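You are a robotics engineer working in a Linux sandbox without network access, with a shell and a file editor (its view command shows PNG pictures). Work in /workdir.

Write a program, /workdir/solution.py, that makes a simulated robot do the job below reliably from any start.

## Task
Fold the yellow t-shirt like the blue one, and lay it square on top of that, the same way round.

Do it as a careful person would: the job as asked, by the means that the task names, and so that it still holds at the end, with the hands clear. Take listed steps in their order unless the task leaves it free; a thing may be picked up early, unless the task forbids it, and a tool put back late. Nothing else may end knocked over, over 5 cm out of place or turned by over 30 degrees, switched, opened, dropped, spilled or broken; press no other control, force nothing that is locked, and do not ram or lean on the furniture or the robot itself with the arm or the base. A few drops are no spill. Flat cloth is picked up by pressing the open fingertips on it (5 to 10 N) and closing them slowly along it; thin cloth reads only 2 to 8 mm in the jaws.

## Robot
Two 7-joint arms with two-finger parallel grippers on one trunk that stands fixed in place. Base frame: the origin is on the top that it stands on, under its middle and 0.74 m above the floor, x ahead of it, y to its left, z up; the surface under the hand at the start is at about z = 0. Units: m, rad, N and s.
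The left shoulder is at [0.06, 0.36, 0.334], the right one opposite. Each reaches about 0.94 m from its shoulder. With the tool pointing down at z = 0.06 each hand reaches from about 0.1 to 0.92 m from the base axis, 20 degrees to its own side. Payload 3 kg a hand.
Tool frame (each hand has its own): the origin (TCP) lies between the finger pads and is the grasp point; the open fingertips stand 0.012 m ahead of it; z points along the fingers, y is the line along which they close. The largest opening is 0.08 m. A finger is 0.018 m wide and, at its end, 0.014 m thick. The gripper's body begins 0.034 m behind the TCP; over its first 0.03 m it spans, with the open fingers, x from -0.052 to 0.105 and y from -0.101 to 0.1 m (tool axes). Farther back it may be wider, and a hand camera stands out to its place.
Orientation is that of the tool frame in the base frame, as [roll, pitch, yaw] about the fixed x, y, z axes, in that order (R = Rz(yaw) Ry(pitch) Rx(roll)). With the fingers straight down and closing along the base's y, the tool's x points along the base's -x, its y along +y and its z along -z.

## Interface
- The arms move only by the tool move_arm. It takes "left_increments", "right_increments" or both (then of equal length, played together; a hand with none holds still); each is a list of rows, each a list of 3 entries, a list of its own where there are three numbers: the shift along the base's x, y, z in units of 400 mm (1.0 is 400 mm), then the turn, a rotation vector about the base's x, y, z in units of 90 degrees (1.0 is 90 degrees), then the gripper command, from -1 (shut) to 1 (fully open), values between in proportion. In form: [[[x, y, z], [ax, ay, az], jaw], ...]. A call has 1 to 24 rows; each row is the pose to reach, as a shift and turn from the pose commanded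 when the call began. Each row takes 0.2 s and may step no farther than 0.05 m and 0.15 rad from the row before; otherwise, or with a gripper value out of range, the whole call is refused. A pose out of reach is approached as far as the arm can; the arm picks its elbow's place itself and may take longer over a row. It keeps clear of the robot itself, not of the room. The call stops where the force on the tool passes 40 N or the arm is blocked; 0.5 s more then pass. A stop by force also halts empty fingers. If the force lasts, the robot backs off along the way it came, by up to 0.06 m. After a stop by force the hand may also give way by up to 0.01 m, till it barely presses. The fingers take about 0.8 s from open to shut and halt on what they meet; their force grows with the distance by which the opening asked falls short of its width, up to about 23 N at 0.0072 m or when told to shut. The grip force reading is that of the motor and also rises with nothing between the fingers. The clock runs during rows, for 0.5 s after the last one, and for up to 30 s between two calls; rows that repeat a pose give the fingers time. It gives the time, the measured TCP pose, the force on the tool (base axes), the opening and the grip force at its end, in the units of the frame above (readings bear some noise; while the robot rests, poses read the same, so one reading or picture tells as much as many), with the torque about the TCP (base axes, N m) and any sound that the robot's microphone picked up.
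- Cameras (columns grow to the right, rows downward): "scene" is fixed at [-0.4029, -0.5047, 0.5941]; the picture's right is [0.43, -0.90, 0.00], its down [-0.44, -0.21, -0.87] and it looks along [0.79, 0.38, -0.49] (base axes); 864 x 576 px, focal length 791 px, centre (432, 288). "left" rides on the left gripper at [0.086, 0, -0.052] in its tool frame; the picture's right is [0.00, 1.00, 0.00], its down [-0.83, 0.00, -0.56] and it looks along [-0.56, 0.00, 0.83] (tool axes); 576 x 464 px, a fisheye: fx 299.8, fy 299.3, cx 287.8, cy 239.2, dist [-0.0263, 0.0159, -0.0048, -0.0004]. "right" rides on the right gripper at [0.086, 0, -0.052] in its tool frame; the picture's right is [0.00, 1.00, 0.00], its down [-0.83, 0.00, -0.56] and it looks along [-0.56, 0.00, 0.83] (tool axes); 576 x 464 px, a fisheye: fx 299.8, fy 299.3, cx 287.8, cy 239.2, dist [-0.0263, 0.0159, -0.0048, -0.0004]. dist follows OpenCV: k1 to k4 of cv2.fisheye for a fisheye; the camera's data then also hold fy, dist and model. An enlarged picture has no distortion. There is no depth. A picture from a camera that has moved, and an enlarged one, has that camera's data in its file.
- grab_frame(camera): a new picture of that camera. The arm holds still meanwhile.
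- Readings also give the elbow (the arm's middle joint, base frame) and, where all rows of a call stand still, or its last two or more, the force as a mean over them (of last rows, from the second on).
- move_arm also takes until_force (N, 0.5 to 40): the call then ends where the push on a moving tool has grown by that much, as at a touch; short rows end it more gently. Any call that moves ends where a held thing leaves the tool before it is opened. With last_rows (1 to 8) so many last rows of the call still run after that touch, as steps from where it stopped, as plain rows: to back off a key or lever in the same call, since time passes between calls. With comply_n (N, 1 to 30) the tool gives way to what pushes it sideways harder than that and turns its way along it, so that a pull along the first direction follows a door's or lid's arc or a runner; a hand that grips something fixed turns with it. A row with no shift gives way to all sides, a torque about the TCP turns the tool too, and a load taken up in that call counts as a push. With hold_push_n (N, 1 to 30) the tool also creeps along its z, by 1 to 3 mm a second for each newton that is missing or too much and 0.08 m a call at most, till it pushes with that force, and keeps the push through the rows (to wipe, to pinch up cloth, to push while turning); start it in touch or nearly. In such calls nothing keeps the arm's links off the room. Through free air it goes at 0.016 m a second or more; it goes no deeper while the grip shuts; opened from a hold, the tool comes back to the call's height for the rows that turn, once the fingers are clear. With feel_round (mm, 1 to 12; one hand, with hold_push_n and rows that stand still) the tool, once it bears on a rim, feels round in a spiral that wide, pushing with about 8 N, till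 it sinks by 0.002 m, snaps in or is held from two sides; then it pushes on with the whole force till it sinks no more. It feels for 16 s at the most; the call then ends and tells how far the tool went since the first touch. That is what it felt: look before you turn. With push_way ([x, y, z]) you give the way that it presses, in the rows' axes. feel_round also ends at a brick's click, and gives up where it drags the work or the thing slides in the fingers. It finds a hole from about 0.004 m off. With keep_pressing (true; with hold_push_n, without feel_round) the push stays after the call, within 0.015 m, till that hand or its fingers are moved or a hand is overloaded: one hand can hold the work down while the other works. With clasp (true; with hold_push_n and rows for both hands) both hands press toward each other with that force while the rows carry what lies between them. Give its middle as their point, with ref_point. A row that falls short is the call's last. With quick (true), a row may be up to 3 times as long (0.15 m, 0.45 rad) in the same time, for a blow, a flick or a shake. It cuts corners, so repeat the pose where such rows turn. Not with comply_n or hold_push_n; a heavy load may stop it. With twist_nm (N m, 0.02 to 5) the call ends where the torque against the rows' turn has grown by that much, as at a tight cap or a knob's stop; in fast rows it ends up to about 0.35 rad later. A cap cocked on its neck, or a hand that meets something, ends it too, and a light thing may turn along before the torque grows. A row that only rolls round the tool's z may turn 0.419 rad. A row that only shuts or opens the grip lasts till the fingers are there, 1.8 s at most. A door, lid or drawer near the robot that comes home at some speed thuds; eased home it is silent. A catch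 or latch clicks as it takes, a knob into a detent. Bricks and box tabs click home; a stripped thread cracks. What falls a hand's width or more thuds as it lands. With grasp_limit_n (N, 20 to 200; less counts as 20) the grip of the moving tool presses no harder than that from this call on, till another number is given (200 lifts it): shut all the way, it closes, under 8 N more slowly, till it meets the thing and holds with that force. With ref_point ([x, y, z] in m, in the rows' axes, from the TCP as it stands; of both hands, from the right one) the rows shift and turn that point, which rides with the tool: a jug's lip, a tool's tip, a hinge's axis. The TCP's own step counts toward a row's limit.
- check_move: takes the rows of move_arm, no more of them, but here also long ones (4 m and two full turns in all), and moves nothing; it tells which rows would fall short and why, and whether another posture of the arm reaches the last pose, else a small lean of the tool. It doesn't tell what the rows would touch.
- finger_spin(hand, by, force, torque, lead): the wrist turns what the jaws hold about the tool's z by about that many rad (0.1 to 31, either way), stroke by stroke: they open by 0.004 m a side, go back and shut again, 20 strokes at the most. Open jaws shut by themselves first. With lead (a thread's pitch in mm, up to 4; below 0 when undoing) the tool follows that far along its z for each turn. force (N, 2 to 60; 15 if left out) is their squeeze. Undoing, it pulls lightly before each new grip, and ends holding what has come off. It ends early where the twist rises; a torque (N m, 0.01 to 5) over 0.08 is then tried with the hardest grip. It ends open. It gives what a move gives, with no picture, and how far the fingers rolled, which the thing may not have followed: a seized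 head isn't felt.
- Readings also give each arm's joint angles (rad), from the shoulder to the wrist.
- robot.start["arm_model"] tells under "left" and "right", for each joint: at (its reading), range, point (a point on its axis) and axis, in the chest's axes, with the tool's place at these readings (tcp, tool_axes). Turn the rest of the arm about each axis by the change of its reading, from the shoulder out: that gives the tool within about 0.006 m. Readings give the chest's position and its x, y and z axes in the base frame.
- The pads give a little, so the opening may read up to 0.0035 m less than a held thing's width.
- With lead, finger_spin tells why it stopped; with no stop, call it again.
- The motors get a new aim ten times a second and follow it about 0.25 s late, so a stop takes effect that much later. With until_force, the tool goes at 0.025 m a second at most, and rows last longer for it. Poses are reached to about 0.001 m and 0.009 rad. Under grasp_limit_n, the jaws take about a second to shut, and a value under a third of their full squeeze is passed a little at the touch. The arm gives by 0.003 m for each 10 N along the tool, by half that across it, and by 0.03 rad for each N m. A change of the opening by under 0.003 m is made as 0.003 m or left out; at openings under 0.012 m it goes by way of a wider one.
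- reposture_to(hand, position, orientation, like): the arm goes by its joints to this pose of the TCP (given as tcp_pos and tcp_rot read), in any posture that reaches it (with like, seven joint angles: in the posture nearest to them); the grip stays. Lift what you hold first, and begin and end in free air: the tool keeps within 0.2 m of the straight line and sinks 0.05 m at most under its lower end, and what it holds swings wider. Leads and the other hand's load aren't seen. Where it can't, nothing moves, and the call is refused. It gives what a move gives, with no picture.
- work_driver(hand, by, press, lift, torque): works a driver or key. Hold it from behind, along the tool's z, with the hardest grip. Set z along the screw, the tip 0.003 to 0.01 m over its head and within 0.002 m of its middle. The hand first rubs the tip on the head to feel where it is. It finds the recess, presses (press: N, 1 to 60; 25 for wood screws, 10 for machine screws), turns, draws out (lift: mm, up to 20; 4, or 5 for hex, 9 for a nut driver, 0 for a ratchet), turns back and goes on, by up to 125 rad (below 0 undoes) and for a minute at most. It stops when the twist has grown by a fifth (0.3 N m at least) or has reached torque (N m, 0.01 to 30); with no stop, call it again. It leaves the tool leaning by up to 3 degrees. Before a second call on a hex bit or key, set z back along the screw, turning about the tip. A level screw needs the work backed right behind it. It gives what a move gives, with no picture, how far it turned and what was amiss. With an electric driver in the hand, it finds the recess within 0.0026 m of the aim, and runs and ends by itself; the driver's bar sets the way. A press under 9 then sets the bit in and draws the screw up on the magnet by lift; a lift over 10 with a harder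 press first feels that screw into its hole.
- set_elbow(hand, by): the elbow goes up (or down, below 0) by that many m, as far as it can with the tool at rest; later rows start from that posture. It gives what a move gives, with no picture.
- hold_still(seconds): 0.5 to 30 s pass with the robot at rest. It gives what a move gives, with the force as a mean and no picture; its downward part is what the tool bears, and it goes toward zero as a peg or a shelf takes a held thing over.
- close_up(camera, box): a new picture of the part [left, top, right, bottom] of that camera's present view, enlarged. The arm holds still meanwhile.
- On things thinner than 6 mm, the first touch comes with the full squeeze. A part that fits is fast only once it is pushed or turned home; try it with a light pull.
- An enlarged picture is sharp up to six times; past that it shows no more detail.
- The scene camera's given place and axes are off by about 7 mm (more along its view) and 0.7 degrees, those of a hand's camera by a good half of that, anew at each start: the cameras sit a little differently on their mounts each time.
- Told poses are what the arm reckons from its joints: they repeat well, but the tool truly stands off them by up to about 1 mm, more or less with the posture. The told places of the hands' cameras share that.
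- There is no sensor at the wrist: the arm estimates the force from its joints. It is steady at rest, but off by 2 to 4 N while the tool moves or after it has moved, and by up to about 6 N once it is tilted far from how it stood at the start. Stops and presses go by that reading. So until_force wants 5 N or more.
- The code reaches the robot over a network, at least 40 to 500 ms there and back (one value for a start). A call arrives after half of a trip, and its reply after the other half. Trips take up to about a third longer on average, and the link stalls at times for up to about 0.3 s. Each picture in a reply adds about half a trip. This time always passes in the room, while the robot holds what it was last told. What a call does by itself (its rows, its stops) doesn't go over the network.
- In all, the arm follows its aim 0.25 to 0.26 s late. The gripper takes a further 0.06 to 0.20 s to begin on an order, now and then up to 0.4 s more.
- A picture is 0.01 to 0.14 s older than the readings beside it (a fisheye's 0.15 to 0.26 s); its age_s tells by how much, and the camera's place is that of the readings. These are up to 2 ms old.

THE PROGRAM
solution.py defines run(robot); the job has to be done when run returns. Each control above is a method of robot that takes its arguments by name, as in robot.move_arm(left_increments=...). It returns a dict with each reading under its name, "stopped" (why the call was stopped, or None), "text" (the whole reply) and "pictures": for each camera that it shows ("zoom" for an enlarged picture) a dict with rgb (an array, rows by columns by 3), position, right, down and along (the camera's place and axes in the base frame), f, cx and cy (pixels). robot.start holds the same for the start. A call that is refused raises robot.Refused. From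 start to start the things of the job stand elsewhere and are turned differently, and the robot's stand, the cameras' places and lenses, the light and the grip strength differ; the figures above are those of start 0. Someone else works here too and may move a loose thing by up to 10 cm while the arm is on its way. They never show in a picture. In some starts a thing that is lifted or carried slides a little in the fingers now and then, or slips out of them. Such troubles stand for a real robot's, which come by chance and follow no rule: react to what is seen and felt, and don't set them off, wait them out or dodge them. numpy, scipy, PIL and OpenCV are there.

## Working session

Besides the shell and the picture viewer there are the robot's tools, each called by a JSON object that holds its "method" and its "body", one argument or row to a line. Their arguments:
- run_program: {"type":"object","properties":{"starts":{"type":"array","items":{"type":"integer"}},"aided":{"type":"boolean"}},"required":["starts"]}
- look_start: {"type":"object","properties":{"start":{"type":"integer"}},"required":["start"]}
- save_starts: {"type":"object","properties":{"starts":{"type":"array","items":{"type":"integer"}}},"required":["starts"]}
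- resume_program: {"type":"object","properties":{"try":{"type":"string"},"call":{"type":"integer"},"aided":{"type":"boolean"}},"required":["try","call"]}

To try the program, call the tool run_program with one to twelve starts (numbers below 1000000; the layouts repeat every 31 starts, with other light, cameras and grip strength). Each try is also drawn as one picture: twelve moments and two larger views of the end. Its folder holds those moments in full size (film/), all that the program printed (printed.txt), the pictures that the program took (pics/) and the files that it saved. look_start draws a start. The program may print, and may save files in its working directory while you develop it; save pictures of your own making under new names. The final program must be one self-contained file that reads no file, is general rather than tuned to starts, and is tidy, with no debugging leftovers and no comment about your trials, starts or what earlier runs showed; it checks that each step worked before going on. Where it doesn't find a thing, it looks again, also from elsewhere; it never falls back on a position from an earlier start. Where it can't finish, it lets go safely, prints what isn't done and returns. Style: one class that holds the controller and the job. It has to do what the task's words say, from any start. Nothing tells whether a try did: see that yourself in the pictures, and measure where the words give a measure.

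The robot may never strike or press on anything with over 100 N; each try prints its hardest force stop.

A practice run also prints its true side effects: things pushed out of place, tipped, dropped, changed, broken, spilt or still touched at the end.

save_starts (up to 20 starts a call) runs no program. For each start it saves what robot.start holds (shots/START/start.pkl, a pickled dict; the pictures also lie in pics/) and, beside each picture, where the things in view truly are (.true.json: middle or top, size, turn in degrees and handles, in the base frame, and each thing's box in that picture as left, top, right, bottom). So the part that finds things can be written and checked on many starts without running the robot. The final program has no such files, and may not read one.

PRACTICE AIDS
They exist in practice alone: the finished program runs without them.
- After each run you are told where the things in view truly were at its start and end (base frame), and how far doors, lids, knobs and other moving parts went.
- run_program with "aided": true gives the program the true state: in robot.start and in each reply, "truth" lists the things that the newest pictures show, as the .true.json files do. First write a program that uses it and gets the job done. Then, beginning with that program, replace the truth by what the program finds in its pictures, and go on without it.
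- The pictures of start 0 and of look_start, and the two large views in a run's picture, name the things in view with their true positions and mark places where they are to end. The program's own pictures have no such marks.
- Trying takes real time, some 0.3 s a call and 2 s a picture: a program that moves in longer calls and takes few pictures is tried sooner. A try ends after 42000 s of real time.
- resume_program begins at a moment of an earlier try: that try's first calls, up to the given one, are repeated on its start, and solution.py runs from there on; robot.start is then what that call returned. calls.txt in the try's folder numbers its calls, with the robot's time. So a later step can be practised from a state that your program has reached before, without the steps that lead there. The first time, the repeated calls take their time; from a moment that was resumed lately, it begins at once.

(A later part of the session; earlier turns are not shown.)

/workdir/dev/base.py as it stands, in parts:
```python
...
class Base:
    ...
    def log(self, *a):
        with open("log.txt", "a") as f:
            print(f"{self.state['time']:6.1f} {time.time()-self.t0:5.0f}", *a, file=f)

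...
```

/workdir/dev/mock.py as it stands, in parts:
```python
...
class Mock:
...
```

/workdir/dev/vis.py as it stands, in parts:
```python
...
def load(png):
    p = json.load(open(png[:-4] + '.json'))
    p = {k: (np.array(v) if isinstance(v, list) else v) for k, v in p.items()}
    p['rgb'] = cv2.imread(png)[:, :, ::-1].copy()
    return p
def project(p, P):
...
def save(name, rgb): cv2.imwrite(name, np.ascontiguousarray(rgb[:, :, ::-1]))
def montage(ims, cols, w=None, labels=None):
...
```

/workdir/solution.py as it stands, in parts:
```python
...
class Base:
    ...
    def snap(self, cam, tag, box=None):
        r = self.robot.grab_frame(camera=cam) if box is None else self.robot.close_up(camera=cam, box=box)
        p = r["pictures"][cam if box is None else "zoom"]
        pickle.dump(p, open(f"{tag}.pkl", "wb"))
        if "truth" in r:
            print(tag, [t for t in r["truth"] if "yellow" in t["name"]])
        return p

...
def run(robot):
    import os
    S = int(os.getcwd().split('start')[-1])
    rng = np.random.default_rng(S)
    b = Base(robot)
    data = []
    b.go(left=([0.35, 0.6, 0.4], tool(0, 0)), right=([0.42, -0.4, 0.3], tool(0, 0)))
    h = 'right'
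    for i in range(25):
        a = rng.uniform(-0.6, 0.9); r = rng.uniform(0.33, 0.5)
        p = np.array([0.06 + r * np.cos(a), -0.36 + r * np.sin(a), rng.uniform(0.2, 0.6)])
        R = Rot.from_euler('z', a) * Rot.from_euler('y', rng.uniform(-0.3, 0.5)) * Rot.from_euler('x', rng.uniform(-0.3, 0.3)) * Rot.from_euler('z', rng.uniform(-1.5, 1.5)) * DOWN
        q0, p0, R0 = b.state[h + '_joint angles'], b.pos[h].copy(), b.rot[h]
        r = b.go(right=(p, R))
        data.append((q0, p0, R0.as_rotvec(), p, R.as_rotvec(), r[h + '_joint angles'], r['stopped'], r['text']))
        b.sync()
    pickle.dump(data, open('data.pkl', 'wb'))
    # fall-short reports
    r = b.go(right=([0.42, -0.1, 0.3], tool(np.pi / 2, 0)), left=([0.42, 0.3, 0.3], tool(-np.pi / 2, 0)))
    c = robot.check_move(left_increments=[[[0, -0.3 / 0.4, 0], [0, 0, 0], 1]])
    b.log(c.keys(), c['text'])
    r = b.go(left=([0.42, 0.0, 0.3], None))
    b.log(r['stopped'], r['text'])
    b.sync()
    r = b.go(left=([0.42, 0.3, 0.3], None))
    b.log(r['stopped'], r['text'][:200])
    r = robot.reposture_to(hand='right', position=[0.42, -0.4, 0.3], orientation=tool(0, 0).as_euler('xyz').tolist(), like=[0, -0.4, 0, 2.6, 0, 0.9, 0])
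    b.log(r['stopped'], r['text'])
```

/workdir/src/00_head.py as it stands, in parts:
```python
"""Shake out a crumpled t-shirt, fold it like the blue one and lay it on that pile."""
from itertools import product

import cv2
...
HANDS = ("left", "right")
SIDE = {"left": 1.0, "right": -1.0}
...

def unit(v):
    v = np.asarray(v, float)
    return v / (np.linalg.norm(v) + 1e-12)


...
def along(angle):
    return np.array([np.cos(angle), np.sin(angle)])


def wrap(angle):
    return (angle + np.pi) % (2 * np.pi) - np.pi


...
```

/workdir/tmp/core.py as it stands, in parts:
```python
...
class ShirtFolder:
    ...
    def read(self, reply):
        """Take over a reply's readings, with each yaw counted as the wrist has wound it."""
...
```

View /workdir/tmp/a.png

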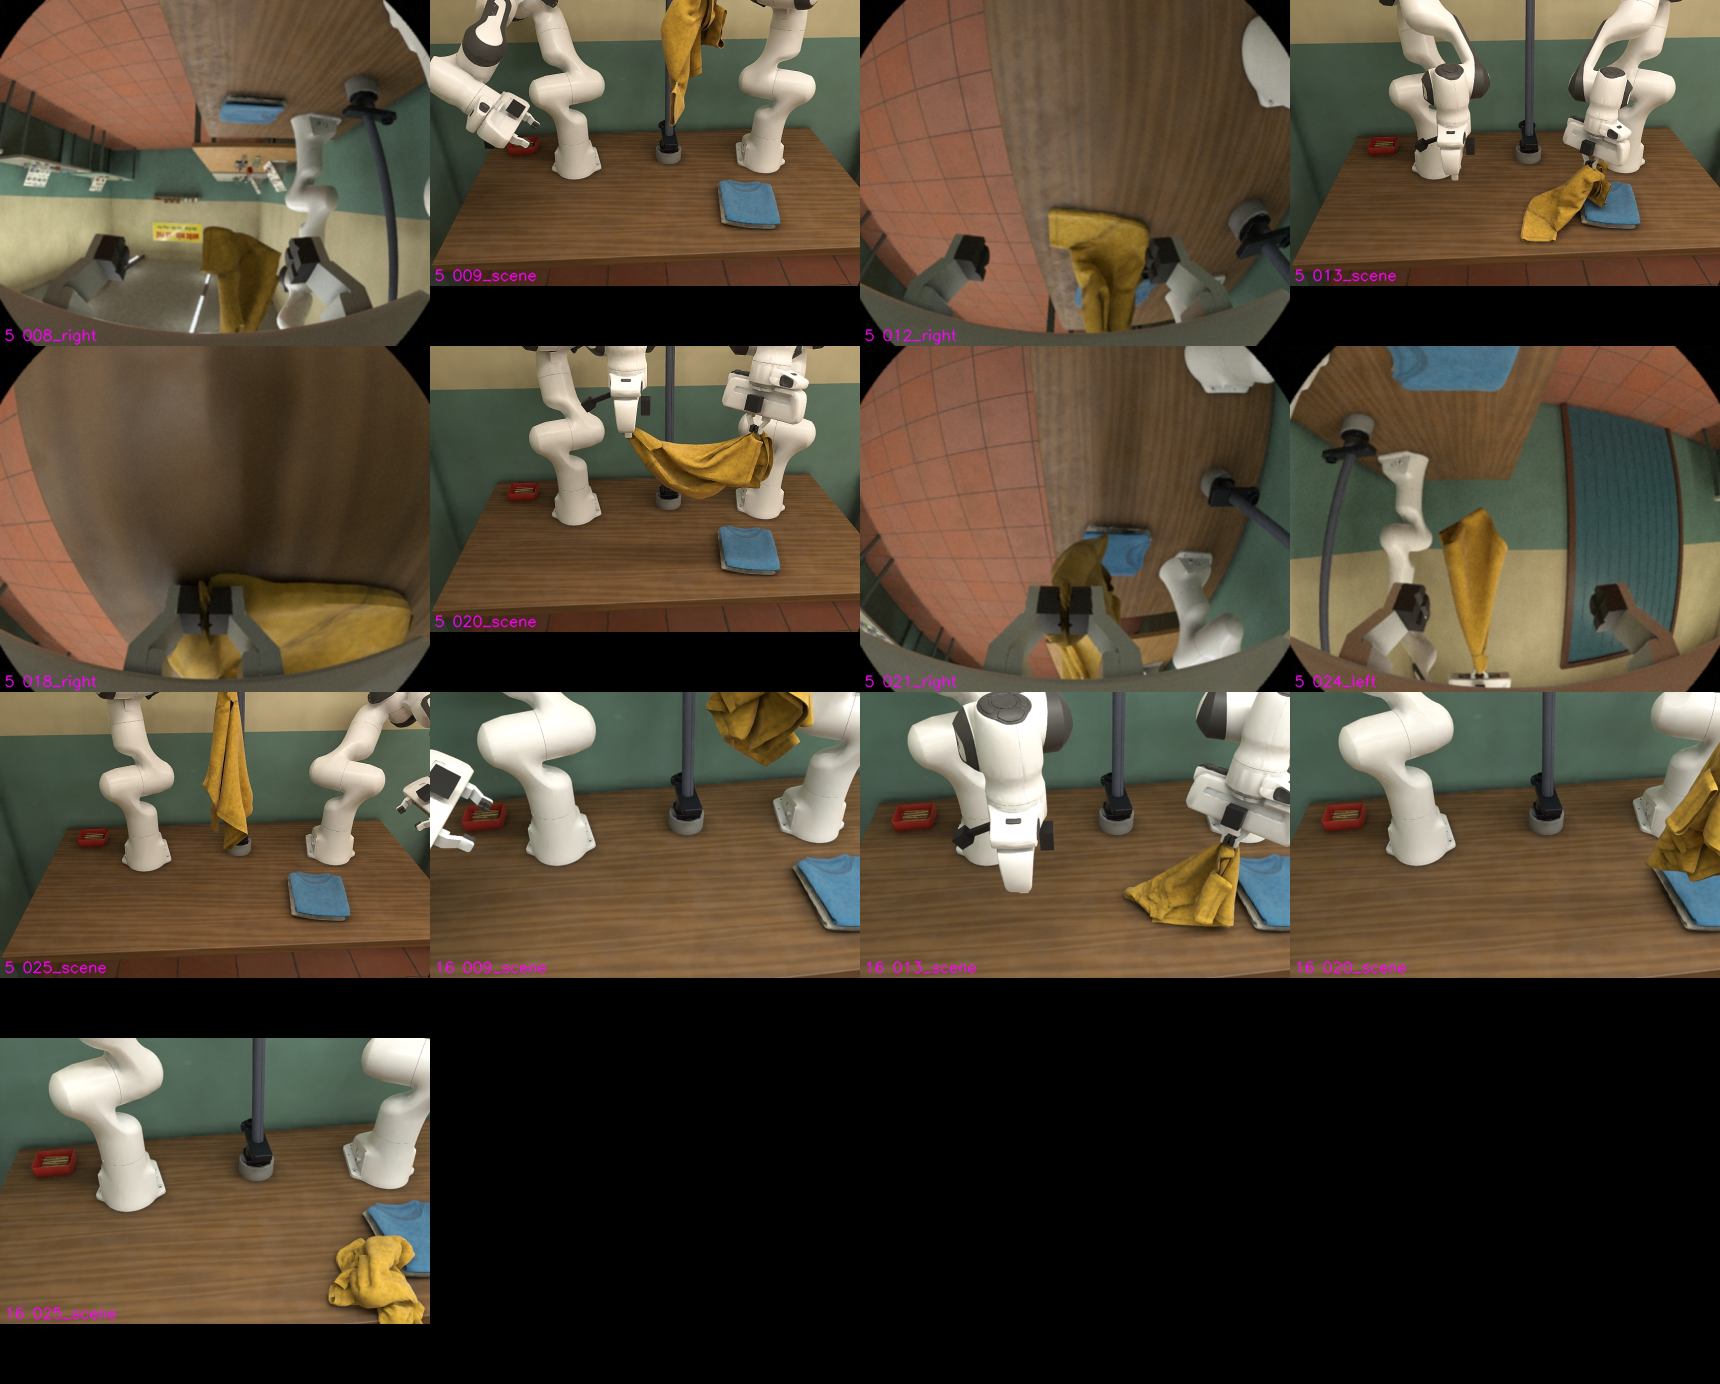

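View /workdir/tmp/b.png

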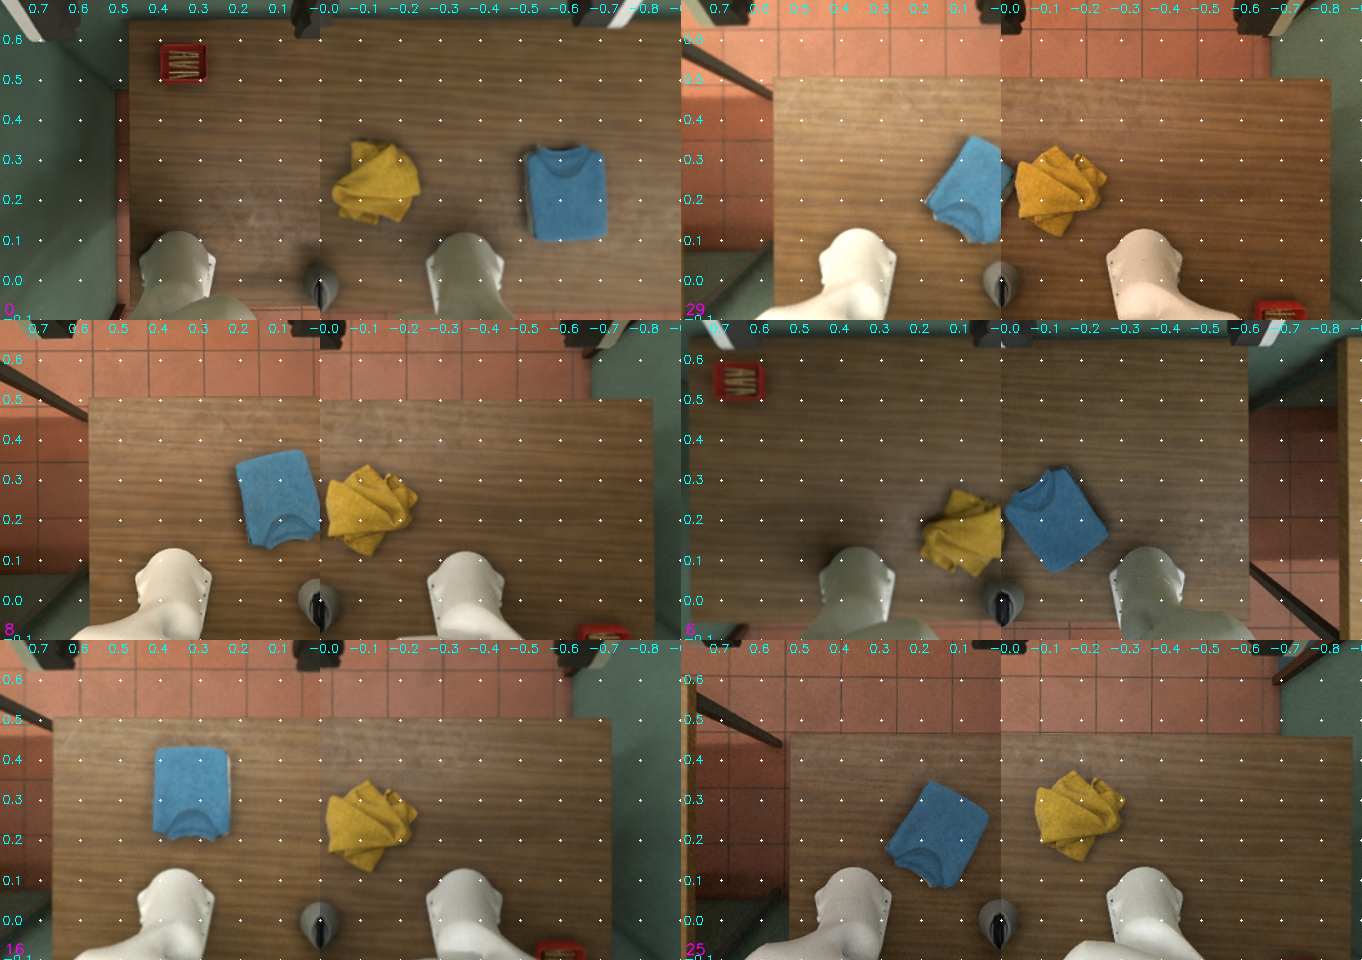

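```bash
cd /workdir; cat > tmp/c1.py <<'E'
import sys; sys.path.insert(0,'dev')
from vis import *
np.set_printoptions(precision=2,suppress=True,linewidth=200)
def lc(px):
    l=np.log(px.astype(float)+4); return np.stack([l[...,0]-l[...,1], l[...,1]-l[...,2], l[...,1]],-1)
rows=[]
for s in range(31):
    d=glob.glob(f'runs/00[567]_start{s}/pics/')[0]
    T={}
    for f in glob.glob(f'shots/{s}/pics/*.true.json'):
        for t in json.load(open(f))['things']: T[t['name']]=t
    for cam in ('002_left','003_right'):
        p=load(d+cam+'.png')
        def samp(c,r,z):
            g=np.stack(np.meshgrid(np.linspace(-r,r,15),np.linspace(-r,r,15)),-1).reshape(-1,2)+c[:2]
            u,v=project(p,np.c_[g,np.full(len(g),z)]); ok=(u>0)&(u<575)&(v>0)&(v<463)
            return np.median(lc(p['rgb'][v[ok].astype(int),u[ok].astype(int)]),0) if ok.sum()>20 else np.full(3,np.nan)
        y=samp(np.array(T['yellow t-shirt']['centre']),.05,.03) if 'yellow t-shirt' in T else np.full(3,np.nan)
        b=samp(np.array(T['folded blue t-shirt']['centre']),.05,.04) if 'folded blue t-shirt' in T else np.full(3,np.nan)
        t=samp(np.array([.42,-.1]),.03,0); w=samp(np.array([.0,.36 if 'left' in cam else -.36]),.02,.1)
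        if cam[4]=='r' or s%4==0: print(s,cam[4],'tab',t,'yel-tab',y-t,'blue-tab',b-t)
E
python tmp/c1.py
```

```text
0 l tab [0.25 0.35 4.48] yel-tab [0.01 0.66 0.38] blue-tab [nan nan nan]
0 r tab [0.24 0.41 4.42] yel-tab [-0.02  0.6   0.54] blue-tab [-0.73 -0.61  0.33]
1 r tab [0.17 0.19 4.71] yel-tab [0.05 0.76 0.13] blue-tab [nan nan nan]
2 r tab [0.24 0.29 4.69] yel-tab [0.04 0.75 0.19] blue-tab [nan nan nan]
3 r tab [0.2  0.22 4.5 ] yel-tab [0.06 0.8  0.17] blue-tab [-0.65 -0.44  0.13]
4 l tab [0.23 0.35 4.79] yel-tab [-0.02  0.55  0.38] blue-tab [nan nan nan]
4 r tab [0.16 0.2  4.9 ] yel-tab [0.05 0.72 0.13] blue-tab [nan nan nan]
5 r tab [0.19 0.23 4.6 ] yel-tab [0.04 0.75 0.25] blue-tab [-0.63 -0.45  0.1 ]
6 r tab [0.18 0.34 4.36] yel-tab [0.   0.54 0.48] blue-tab [-0.73 -0.58  0.2 ]
7 r tab [0.15 0.21 4.93] yel-tab [0.06 0.73 0.11] blue-tab [-0.61 -0.42  0.06]
8 l tab [0.28 0.4  4.61] yel-tab [-0.02  0.59  0.41] blue-tab [nan nan nan]
8 r tab [0.2  0.26 4.76] yel-tab [0.05 0.76 0.2 ] blue-tab [nan nan nan]
9 r tab [0.13 0.2  4.74] yel-tab [0.05 0.74 0.18] blue-tab [-0.62 -0.42  0.1 ]
10 r tab [0.27 0.38 4.37] yel-tab [-0.02  0.59  0.56] blue-tab [-0.72 -0.6   0.47]
11 r tab [0.28 0.41 4.23] yel-tab [0.01 0.61 0.39] blue-tab [-0.73 -0.61  0.34]
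12 l tab [0.23 0.32 4.34] yel-tab [0.03 0.64 0.33] blue-tab [-0.61 -0.52  0.34]
12 r tab [0.29 0.41 4.08] yel-tab [0.   0.62 0.49] blue-tab [-0.74 -0.62  0.4 ]
13 r tab [0.29 0.44 4.23] yel-tab [0.   0.62 0.62] blue-tab [-0.71 -0.57  0.34]
14 r tab [0.23 0.33 4.48] yel-tab [0.01 0.55 0.46] blue-tab [nan nan nan]
15 r tab [0.16 0.23 4.85] yel-tab [0.05 0.72 0.2 ] blue-tab [-0.62 -0.43  0.05]
16 l tab [0.24 0.37 4.72] yel-tab [-0.02  0.57  0.39] blue-tab [-0.73 -0.56  0.23]
16 r tab [0.17 0.22 4.79] yel-tab [0.05 0.75 0.12] blue-tab [-0.61 -0.42  0.1 ]
17 r tab [0.22 0.28 4.72] yel-tab [0.04 0.75 0.21] blue-tab [-0.61 -0.44  0.09]
18 r tab [0.24 0.31 4.62] yel-tab [0.06 0.79 0.14] blue-tab [nan nan nan]
19 r tab [0.27 0.38 4.49] yel-tab [-0.02  0.56  0.45] blue-tab [nan nan nan]
20 l tab [0.26 0.31 4.34] yel-tab [0.02 0.63 0.36] blue-tab [-0.62 -0.54  0.37]
20 r tab [0.23 0.35 4.36] yel-tab [0.   0.57 0.47] blue-tab [-0.72 -0.6   0.33]
21 r tab [0.24 0.27 4.82] yel-tab [0.05 0.76 0.18] blue-tab [nan nan nan]
22 r tab [0.2  0.26 4.75] yel-tab [0.05 0.77 0.18] blue-tab [-0.62 -0.42  0.08]
23 r tab [0.22 0.22 4.78] yel-tab [0.05 0.76 0.18] blue-tab [nan nan nan]
24 l tab [0.28 0.42 4.66] yel-tab [-0.03  0.61  0.44] blue-tab [nan nan nan]
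24 r tab [0.21 0.29 4.91] yel-tab [0.05 0.74 0.14] blue-tab [nan nan nan]
25 r tab [0.18 0.23 4.7 ] yel-tab [0.04 0.75 0.14] blue-tab [nan nan nan]
26 r tab [0.22 0.32 4.22] yel-tab [-0.    0.59  0.58] blue-tab [-0.73 -0.58  0.31]
27 r tab [0.17 0.24 4.68] yel-tab [0.05 0.76 0.16] blue-tab [nan nan nan]
28 l tab [0.21 0.33 4.41] yel-tab [0.03 0.64 0.33] blue-tab [-0.59 -0.51  0.4 ]
28 r tab [0.26 0.39 4.36] yel-tab [0.01 0.59 0.48] blue-tab [-0.72 -0.6   0.37]
29 r tab [0.31 0.34 4.74] yel-tab [0.05 0.79 0.18] blue-tab [-0.64 -0.44  0.03]
30 r tab [0.23 0.27 4.74] yel-tab [0.04 0.75 0.16] blue-tab [-0.61 -0.43  0.11]
```

```bash
cd /workdir; cat > tmp/c2.py <<'E'
import sys; sys.path.insert(0,'dev')
from vis import *
ims=[]
fs=[glob.glob(f'runs/00[567]_start{s}/pics/')[0]+c for s,c in ((0,'002_left.png'),(29,'003_right.png'),(6,'003_right.png'),(13,'002_left.png'))]+['runs/009_start5/pics/008_right.png','runs/009_start5/pics/012_right.png','runs/009_start5/pics/024_left.png','runs/009_start16/pics/012_right.png']
for f in fs:
    im=cv2.imread(f)[:,:,::-1]; l=np.log(cv2.GaussianBlur(im.astype(np.float32),(0,0),1)+4)
    a=l[...,0]-l[...,1]; b=l[...,1]-l[...,2]
    cm=lambda v,lo,hi: cv2.applyColorMap(np.clip((v-lo)/(hi-lo)*255,0,255).astype(np.uint8),cv2.COLORMAP_JET)[:,:,::-1]
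    ims+= [im, cm(b,0,1.2), cm(a,-.2,.8)]
save('tmp/a.png',montage(ims,6,300))
E
python tmp/c2.py
```

```text
(no output)
```

View /workdir/tmp/a.png

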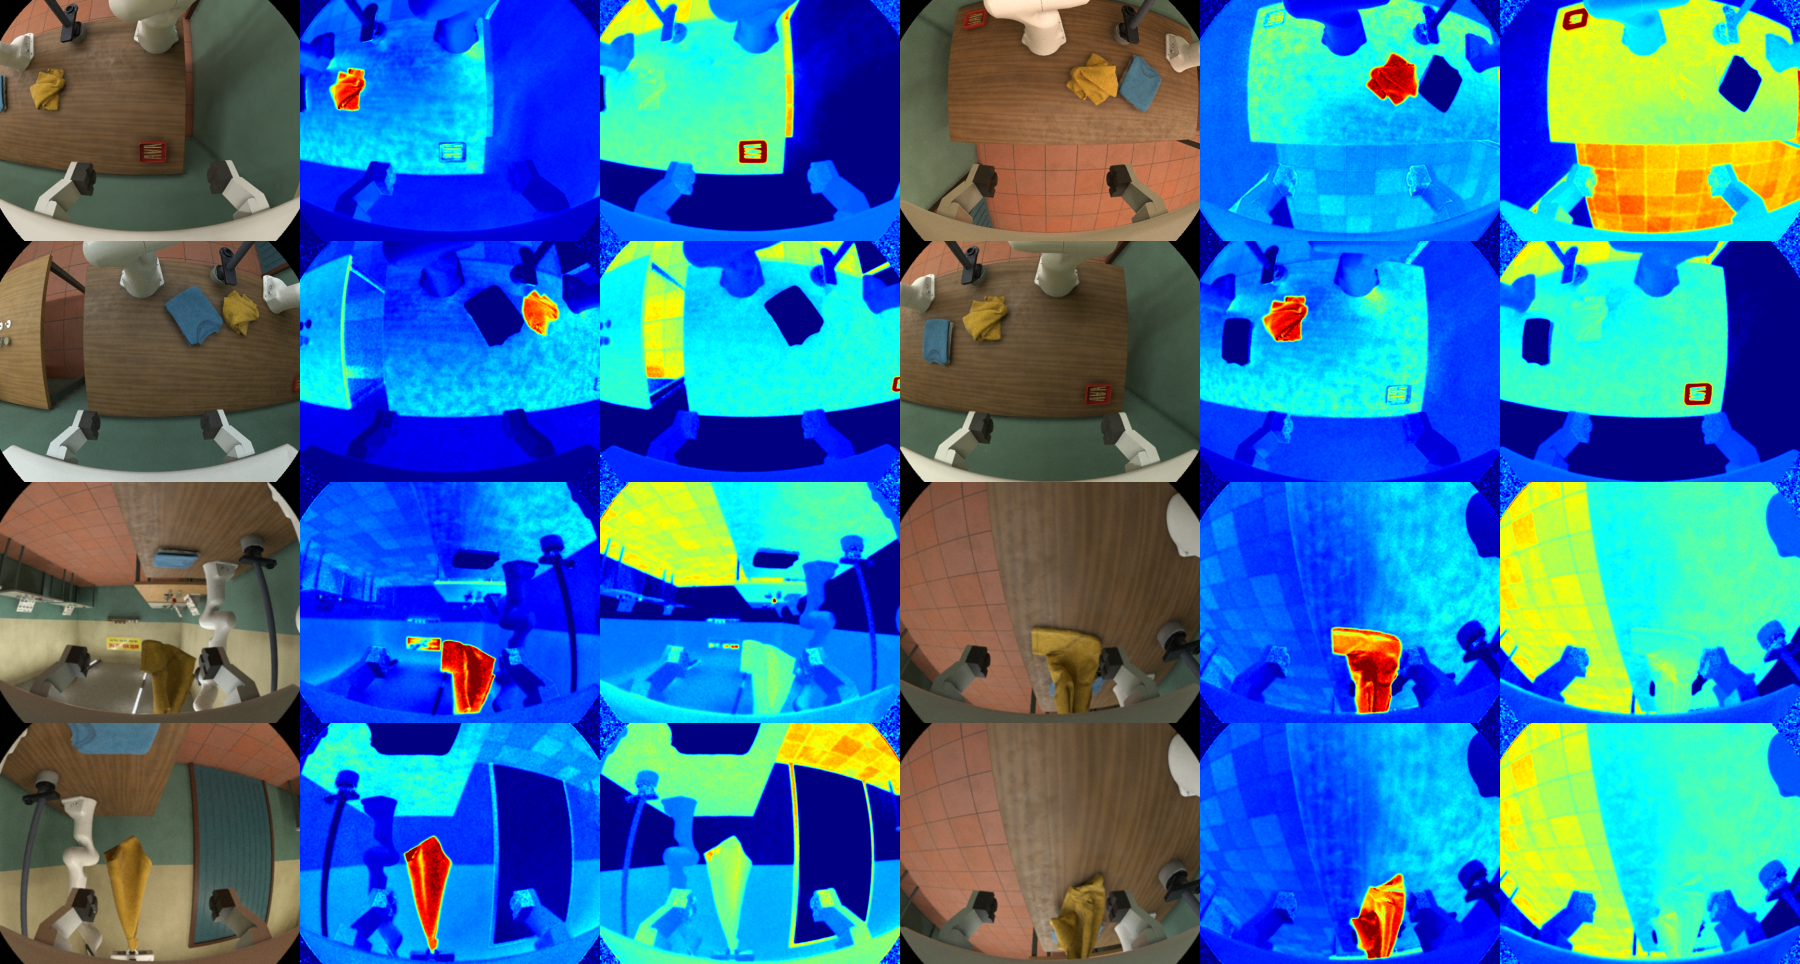

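```bash
cd /workdir; cat > src/20_sight.py <<'E'

    # ------------------------------------------------------------------ seeing

    def photo(self, hand):
        return self.robot.grab_frame(camera=hand)["pictures"][hand]

    @staticmethod
    def sample(picture, points):
        """The picture's colours at a sheet of points in the base frame; black where it does not show them."""
        x, y, z = ((points - picture["position"]) @ np.array(picture[axis]) for axis in ("right", "down", "along"))
        radius = np.hypot(x, y) + 1e-9
        angle = np.minimum(np.arctan2(radius, z), 1.5)
        if picture.get("model") == "fisheye":
            bent = angle * np.polyval(np.r_[picture["dist"][::-1], 1], angle ** 2) + 9 * (angle > 1.0)
        else:
            bent = np.tan(angle)
        u = picture["cx"] - 0.5 + picture["f"] * bent * x / radius
        v = picture["cy"] - 0.5 + picture.get("fy", picture["f"]) * bent * y / radius
        return cv2.remap(picture["rgb"], u.astype(np.float32), v.astype(np.float32), cv2.INTER_LINEAR)

    def top_view(self, picture, height):
        """The picture as a map of the level plane at that height."""
        return self.sample(picture, np.dstack([MAP, np.full(MAP.shape[:2], height)]))

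    @staticmethod
    def tints(image):
        """Redness, yellowness and brightness, as logarithms so that shade does not change the first two."""
        red, green, blue = np.moveaxis(np.log(cv2.GaussianBlur(image.astype(np.float32), (0, 0), 0.7) + 4), 2, 0)
        return red - green, green - blue, green

    @staticmethod
    def largest(mask):
        """The largest patch of a mask, without its holes."""
        labels, count = ndimage.label(ndimage.binary_opening(mask, iterations=1))
        if not count:
            return labels > 0
        return ndimage.binary_fill_holes(labels == 1 + np.argmax(np.bincount(labels.ravel())[1:]))

    def yellow(self, image):
        redness, yellowness, _ = self.tints(image)
        core = self.largest((yellowness > 0.72) & (redness < 0.5))
        if core.sum() < 100:
            return core & False
        return self.largest((yellowness > np.median(yellowness[core]) - 0.33) & (redness < 0.55)
                            & ndimage.binary_dilation(core, iterations=10))

    def blue(self, image):
        redness, yellowness, _ = self.tints(image)
        return self.largest((redness < -0.15) & (yellowness < -0.02) & (redness + yellowness < -0.35))

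    def map_table(self, pictures):
        """Find the table's edges, the walls beyond them and the room left between the things on it."""
        view = np.where(MAP[..., 1:] > 0, *(self.top_view(pictures[h], 0.0) for h in HANDS))
        redness, _, brightness = self.tints(view)
        x, y = MAP[:, 0, 0], MAP[0, :, 1]
        shirt = ndimage.binary_dilation(self.yellow(view), iterations=5)
        for h in HANDS:
            half = SIDE[h] * y > 0
            redness[:, half] -= np.median(redness[np.ix_((x > 0.15) & (x < 0.45), half & (np.abs(y) < 0.45))])
        wood = (np.abs(ndimage.uniform_filter(redness, 5)) < 0.085) & (brightness > 2.5)
        top = wood | shirt | ndimage.binary_dilation(self.blue(view), iterations=12)

        def edge(places, share, start):
            beyond = places[(places > start) & (share < 0.4)]
            return beyond.min() if beyond.size else places.max()

        far = edge(x, top[:, np.abs(y) < 0.45].mean(1), 0.3)
        across = top[(x > 0.15) & (x < far - 0.02)].mean(0)
        left, right = edge(y, across, 0.4), -edge(-y, across, 0.4)
        self.table = np.array([far, right, left])
        self.walls = np.array([-0.23, 1.0 if self.floor_shows(pictures, far) else far + 0.04, right - 0.04, left + 0.04])
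        inside = (x < far - 0.01)[:, None] & (y > right + 0.01) & (y < left - 0.01)
        things = ndimage.binary_opening(inside & ~wood & ~shirt, iterations=4)
        self.room = ndimage.distance_transform_edt(~things) * CELL

    def floor_shows(self, pictures, far):
        """Whether both cameras see the same floor beyond the table's far edge, so that no wall stands there."""
        eye = np.mean([pictures[h]["position"] for h in HANDS], 0)
        start = eye[0] + (far + 0.015 - eye[0]) * (eye[2] - FLOOR) / eye[2]
        floor = np.stack(np.meshgrid(start + np.arange(0, 0.26, 0.004), np.arange(-0.6, 0.6, 0.004), FLOOR,
                                     indexing="ij"), 3)[:, :, 0]
        grains = []
        for h in HANDS:
            brightness = self.tints(self.sample(pictures[h], floor))[2]
            grains.append(np.clip(brightness - cv2.GaussianBlur(brightness, (0, 0), 4), -0.05, 0.05))
        match = cv2.matchTemplate(grains[0], grains[1][8:-8, 8:-8], cv2.TM_CCOEFF_NORMED).max()
        self.trace("floor", match=match)
        return match > 0.35

    def find_pile(self, picture):
        """The blue shirt's middle, the heading of its collar end, its length and its width; None if not in view."""
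        view = self.top_view(picture, PILE_TOP)
        mask = ndimage.binary_opening(self.blue(view), iterations=5)
        if mask.sum() * CELL ** 2 < 0.02:
            return None
        middle, sides, angle = cv2.minAreaRect(MAP[mask].astype(np.float32))
        angle = np.radians(angle + 90 * (sides[1] > sides[0]))
        length, width = max(sides), min(sides)
        brightness = self.tints(view)[2]
        lines = np.maximum(cv2.GaussianBlur(brightness, (0, 0), 3) - cv2.GaussianBlur(brightness, (0, 0), 1), 0)
        ahead, aside = np.moveaxis((MAP - middle) @ axes_of(angle), 2, 0)
        ends = [np.mean(lines[(np.abs(way * ahead - length / 2 + 0.05) < 0.025) & (np.abs(aside) < 0.045)] ** 2)
                for way in (1, -1)]
        self.trace("pile", ends=np.sqrt(ends))
        return Pile(np.array(middle), wrap(angle + np.pi * (ends[1] > ends[0])), length, width)
E
python - <<'E'
import re
s=open('/workdir/src/00_head.py').read()
s=s.replace('from itertools import product\n','from collections import namedtuple\nfrom itertools import product\n')
s=s.replace('''

def unit(v):''','''
# The grid of all top views, and the heights of the floor and of the pile's top.
CELL = 0.002
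MAP = np.stack(np.meshgrid(np.arange(0.0, 0.72, CELL), np.arange(-1.0, 1.0, CELL), indexing="ij"), 2)
FLOOR, PILE_TOP = -0.74, 0.04

Pile = namedtuple("Pile", "middle heading length width")


def unit(v):''')
s=s.replace('''def wrap(angle):''','''def axes_of(angle):
    """The matrix that turns level vectors by that angle."""
    return np.column_stack([along(angle), along(angle + np.pi / 2)])


def wrap(angle):''')
open('/workdir/src/00_head.py','w').write(s)
E
cat > dev/build.sh <<'E'
#!/bin/sh
# build.sh [experiment.py]: core for offline tests, and solution.py
cd /workdir; cat src/[0-9]*.py > tmp/core.py
[ -n "$1" ] && cat tmp/core.py dev/devbase.py "$1" > solution.py && python -m py_compile solution.py
true
E
chmod +x dev/build.sh; dev/build.sh
cat > tmp/t2.py <<'E'
import sys,time; sys.path[:0]=['/workdir/dev','/workdir/tmp']
from core import *; from mock import Mock; from vis import *
np.set_printoptions(precision=3,suppress=True,linewidth=200)
class D(ShirtFolder):
    def trace(s,*a,**k): s.tr.append(k)
ims=[]
for s in range(31):
    d=glob.glob(f'runs/00[567]_start{s}/pics/')[0]
    T={}
    for f in glob.glob(f'shots/{s}/pics/*.true.json'):
        for t in json.load(open(f))['things']: T[t['name']]=t
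    b=D(Mock(s)); b.tr=[]; P={'left':load(d+'002_left.png'),'right':load(d+'003_right.png')}
    t=time.time(); b.map_table(P); t=time.time()-t
    ps=[b.find_pile(P[h]) for h in HANDS]
    tb=T.get('folded blue t-shirt',{})
    print(s,f'{t:.2f}',b.table,b.walls[1].round(2),'m%.2f'%b.tr[0]['match'],[k['ends'] for k in b.tr[1:]],[np.r_[p.middle,np.degrees(p.heading),p.length,p.width] for p in ps if p],tb.get('centre'),tb.get('yaw'))
    ims.append(np.dstack([np.clip(b.room*2000,0,255).astype(np.uint8)[::-1,::-1]]*3))
save('tmp/a.png',montage(ims,4,420,[str(i) for i in range(31)]))
E
python tmp/t2.py | cut -c1-250
```

```text
0 0.12 [ 0.652 -0.928  0.478] 0.69 m0.10 [array([0.02 , 0.006], dtype=float32)] [array([ 0.224, -0.599,  3.576,  0.216,  0.178])] [0.232, -0.598, 0.031] -87.0
1 0.09 [ 0.52  -0.826  0.562] 1.0 m0.54 [array([0.007, 0.021], dtype=float32), array([0.008, 0.022], dtype=float32)] [array([   0.275,    0.134, -171.529,    0.212,    0.18 ]), array([   0.279,    0.137, -169.919,    0.217,    0.179])] None None
2 0.09 [ 0.508 -0.73   0.678] 1.0 m0.69 [array([0.023, 0.008], dtype=float32), array([0.015, 0.006], dtype=float32)] [array([  0.297,   0.301, 148.392,   0.216,   0.18 ]), array([  0.304,   0.277, 150.101,   0.204,   0.167])] None None
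3 0.09 [ 0.512 -0.826  0.572] 1.0 m0.56 [array([0.022, 0.009], dtype=float32), array([0.021, 0.008], dtype=float32)] [array([  0.333,   0.118, 176.269,   0.213,   0.18 ]), array([  0.335,   0.115, 177.614,   0.214,   0.177])] [0.332, 0.112, 0.031] 86
4 0.09 [ 0.51  -0.724  0.672] 1.0 m0.49 [array([0.007, 0.022], dtype=float32), array([0.006, 0.023], dtype=float32)] [array([   0.297,    0.245, -157.286,    0.214,    0.177]), array([   0.288,    0.234, -157.38 ,    0.213,    0.176])] None None
5 0.09 [ 0.508 -0.728  0.68 ] 1.0 m0.43 [array([0.023, 0.008], dtype=float32), array([0.017, 0.006], dtype=float32)] [array([  0.304,   0.24 , 171.529,   0.213,   0.178]), array([  0.318,   0.224, 172.694,   0.21 ,   0.176])] [0.314, 0.233, 0.031] 82
6 0.08 [ 0.658 -0.618  0.78 ] 0.7 m0.03 [array([0.017, 0.006], dtype=float32), array([0.022, 0.009], dtype=float32)] [array([ 0.217, -0.128, 37.147,  0.213,  0.172]), array([ 0.209, -0.15 , 35.838,  0.21 ,  0.18 ])] [0.207, -0.14, 0.031] -55.0
7 0.09 [ 0.506 -0.724  0.672] 1.0 m0.58 [array([0.008, 0.024], dtype=float32), array([0.005, 0.018], dtype=float32)] [array([   0.327,    0.234, -175.03 ,    0.216,    0.18 ]), array([   0.331,    0.227, -173.089,    0.212,    0.174])] [0.33, 0.235, 
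8 0.09 [ 0.51 -0.83  0.58] 1.0 m0.77 [array([0.009, 0.023], dtype=float32), array([0.007, 0.021], dtype=float32)] [array([   0.258,    0.118, -166.264,    0.211,    0.177]), array([   0.244,    0.102, -165.964,    0.212,    0.174])] None None
9 0.09 [ 0.506 -0.73   0.672] 1.0 m0.54 [array([0.009, 0.023], dtype=float32), array([0.005, 0.016], dtype=float32)] [array([   0.355,    0.291, -171.529,    0.214,    0.177]), array([   0.353,    0.271, -171.674,    0.212,    0.177])] [0.356, 0.288,
10 0.09 [ 0.658 -0.928  0.482] 0.7 m0.07 [array([0.007, 0.02 ], dtype=float32)] [array([ 0.157, -0.589,  0.   ,  0.214,  0.178])] [0.155, -0.588, 0.031] -90.0
11 0.09 [ 0.652 -0.912  0.488] 0.69 m0.06 [array([0.005, 0.011], dtype=float32), array([0.007, 0.02 ], dtype=float32)] [array([  0.296,  -0.439, -30.735,   0.2  ,   0.177]), array([  0.295,  -0.459, -30.466,   0.21 ,   0.172])] [0.305, -0.464, 0.031]
12 0.08 [ 0.66  -0.924  0.484] 0.7 m0.06 [array([0.018, 0.109], dtype=float32), array([0.024, 0.011], dtype=float32)] [array([   0.324,   -0.484, -147.011,    0.211,    0.176]), array([ 0.318, -0.504, 32.005,  0.214,  0.175])] [0.317, -0.504, 0.031] 
13 0.08 [ 0.664 -0.718  0.674] 0.7 m0.05 [array([0.007, 0.019], dtype=float32), array([0.009, 0.022], dtype=float32)] [array([ 0.301, -0.215, -6.089,  0.21 ,  0.173]), array([ 0.304, -0.22 , -8.297,  0.212,  0.177])] [0.301, -0.221, 0.031] -98.0
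14 0.08 [ 0.662 -0.622  0.782] 0.7 m0.04 [array([0.021, 0.009], dtype=float32), array([0.022, 0.009], dtype=float32)] [array([ 0.271, -0.234, 10.84 ,  0.217,  0.179]), array([ 0.281, -0.239,  9.66 ,  0.214,  0.178])] None None
15 0.09 [ 0.516 -0.738  0.664] 1.0 m0.53 [array([0.023, 0.009], dtype=float32), array([0.016, 0.006], dtype=float32)] [array([  0.29 ,   0.212, 160.769,   0.213,   0.178]), array([  0.305,   0.199, 162.474,   0.212,   0.173])] [0.295, 0.213, 0.031] 7
16 0.08 [ 0.51  -0.726  0.67 ] 1.0 m0.56 [array([0.022, 0.007], dtype=float32), array([0.005, 0.017], dtype=float32)] [array([   0.318,    0.322, -180.   ,    0.212,    0.176]), array([   0.319,    0.32 , -178.531,    0.212,    0.176])] [0.318, 0.323
17 0.08 [ 0.51  -0.728  0.662] 1.0 m0.43 [array([0.008, 0.022], dtype=float32), array([0.007, 0.02 ], dtype=float32)] [array([   0.314,    0.307, -168.93 ,    0.212,    0.175]), array([   0.304,    0.301, -167.3  ,    0.208,    0.172])] [0.31, 0.314,
18 0.09 [ 0.514 -0.822  0.572] 1.0 m0.64 [array([0.009, 0.023], dtype=float32), array([0.006, 0.019], dtype=float32)] [array([   0.345,    0.227, -172.569,    0.212,    0.176]), array([   0.348,    0.216, -170.538,    0.208,    0.169])] None None
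19 0.09 [ 0.604 -0.564  0.828] 0.64 m0.10 [array([0.021, 0.008], dtype=float32), array([0.022, 0.008], dtype=float32)] [array([ 0.202, -0.156, 27.759,  0.216,  0.176]), array([ 0.195, -0.151, 27.699,  0.214,  0.181])] None None
20 0.08 [ 0.66  -0.82   0.574] 0.7 m0.07 [array([0.014, 0.101], dtype=float32), array([0.022, 0.01 ], dtype=float32)] [array([   0.251,   -0.484, -164.249,    0.21 ,    0.18 ]), array([ 0.257, -0.499, 18.435,  0.218,  0.177])] [0.255, -0.501, 0.031] 
21 0.09 [ 0.512 -0.832  0.566] 1.0 m0.67 [array([0.023, 0.009], dtype=float32), array([0.02 , 0.007], dtype=float32)] [array([  0.214,   0.158, 177.397,   0.209,   0.175]), array([  0.207,   0.147, 179.076,   0.209,   0.171])] None None
22 0.09 [ 0.506 -0.828  0.578] 1.0 m0.80 [array([0.023, 0.009], dtype=float32), array([0.02 , 0.007], dtype=float32)] [array([  0.276,   0.235, 173.928,   0.214,   0.179]), array([  0.275,   0.222, 175.544,   0.211,   0.174])] [0.276, 0.227, 0.031] 8
23 0.09 [ 0.51  -0.832  0.568] 1.0 m0.53 [array([0.022, 0.008], dtype=float32), array([0.02 , 0.008], dtype=float32)] [array([  0.244,   0.168, 153.997,   0.211,   0.178]), array([  0.248,   0.164, 156.894,   0.214,   0.174])] None None
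24 0.09 [ 0.516 -0.732  0.674] 1.0 m0.69 [array([0.007, 0.021], dtype=float32), array([0.008, 0.021], dtype=float32)] [array([   0.302,    0.183, -146.725,    0.213,    0.179]), array([   0.302,    0.177, -147.426,    0.211,    0.172])] None None
25 0.09 [ 0.47  -0.876  0.528] 1.0 m0.49 [array([0.024, 0.011], dtype=float32), array([0.021, 0.008], dtype=float32)] [array([  0.219,   0.167, 149.036,   0.214,   0.181]), array([  0.224,   0.159, 150.422,   0.215,   0.179])] None None
26 0.08 [ 0.66  -0.712  0.676] 0.7 m0.03 [array([0.022, 0.008], dtype=float32), array([0.022, 0.008], dtype=float32)] [array([ 0.315, -0.313, 18.435,  0.211,  0.173]), array([ 0.316, -0.329, 18.034,  0.213,  0.176])] [0.314, -0.33, 0.031] -73.0
27 0.09 [ 0.512 -0.826  0.566] 0.55 m0.35 [array([0.024, 0.009], dtype=float32), array([0.018, 0.006], dtype=float32)] [array([  0.274,   0.178, 177.51 ,   0.209,   0.175]), array([  0.274,   0.169, 179.265,   0.212,   0.175])] None None
28 0.08 [ 0.658 -0.914  0.478] 0.7 m0.06 [array([0.009, 0.022], dtype=float32)] [array([  0.286,  -0.539, -12.529,   0.214,   0.175])] [0.287, -0.544, 0.031] -105.0
29 0.09 [ 0.512 -0.822  0.57 ] 1.0 m0.58 [array([0.019, 0.007], dtype=float32), array([0.02 , 0.009], dtype=float32)] [array([  0.231,   0.071, 148.392,   0.212,   0.18 ]), array([  0.233,   0.069, 149.534,   0.202,   0.168])] [0.227, 0.073, 0.031] 5
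30 0.09 [ 0.512 -0.73   0.668] 1.0 m0.55 [array([0.009, 0.023], dtype=float32), array([0.008, 0.018], dtype=float32)] [array([   0.353,    0.296, -169.16 ,    0.213,    0.176]), array([   0.353,    0.293, -167.957,    0.211,    0.173])] [0.35, 0.296,
```

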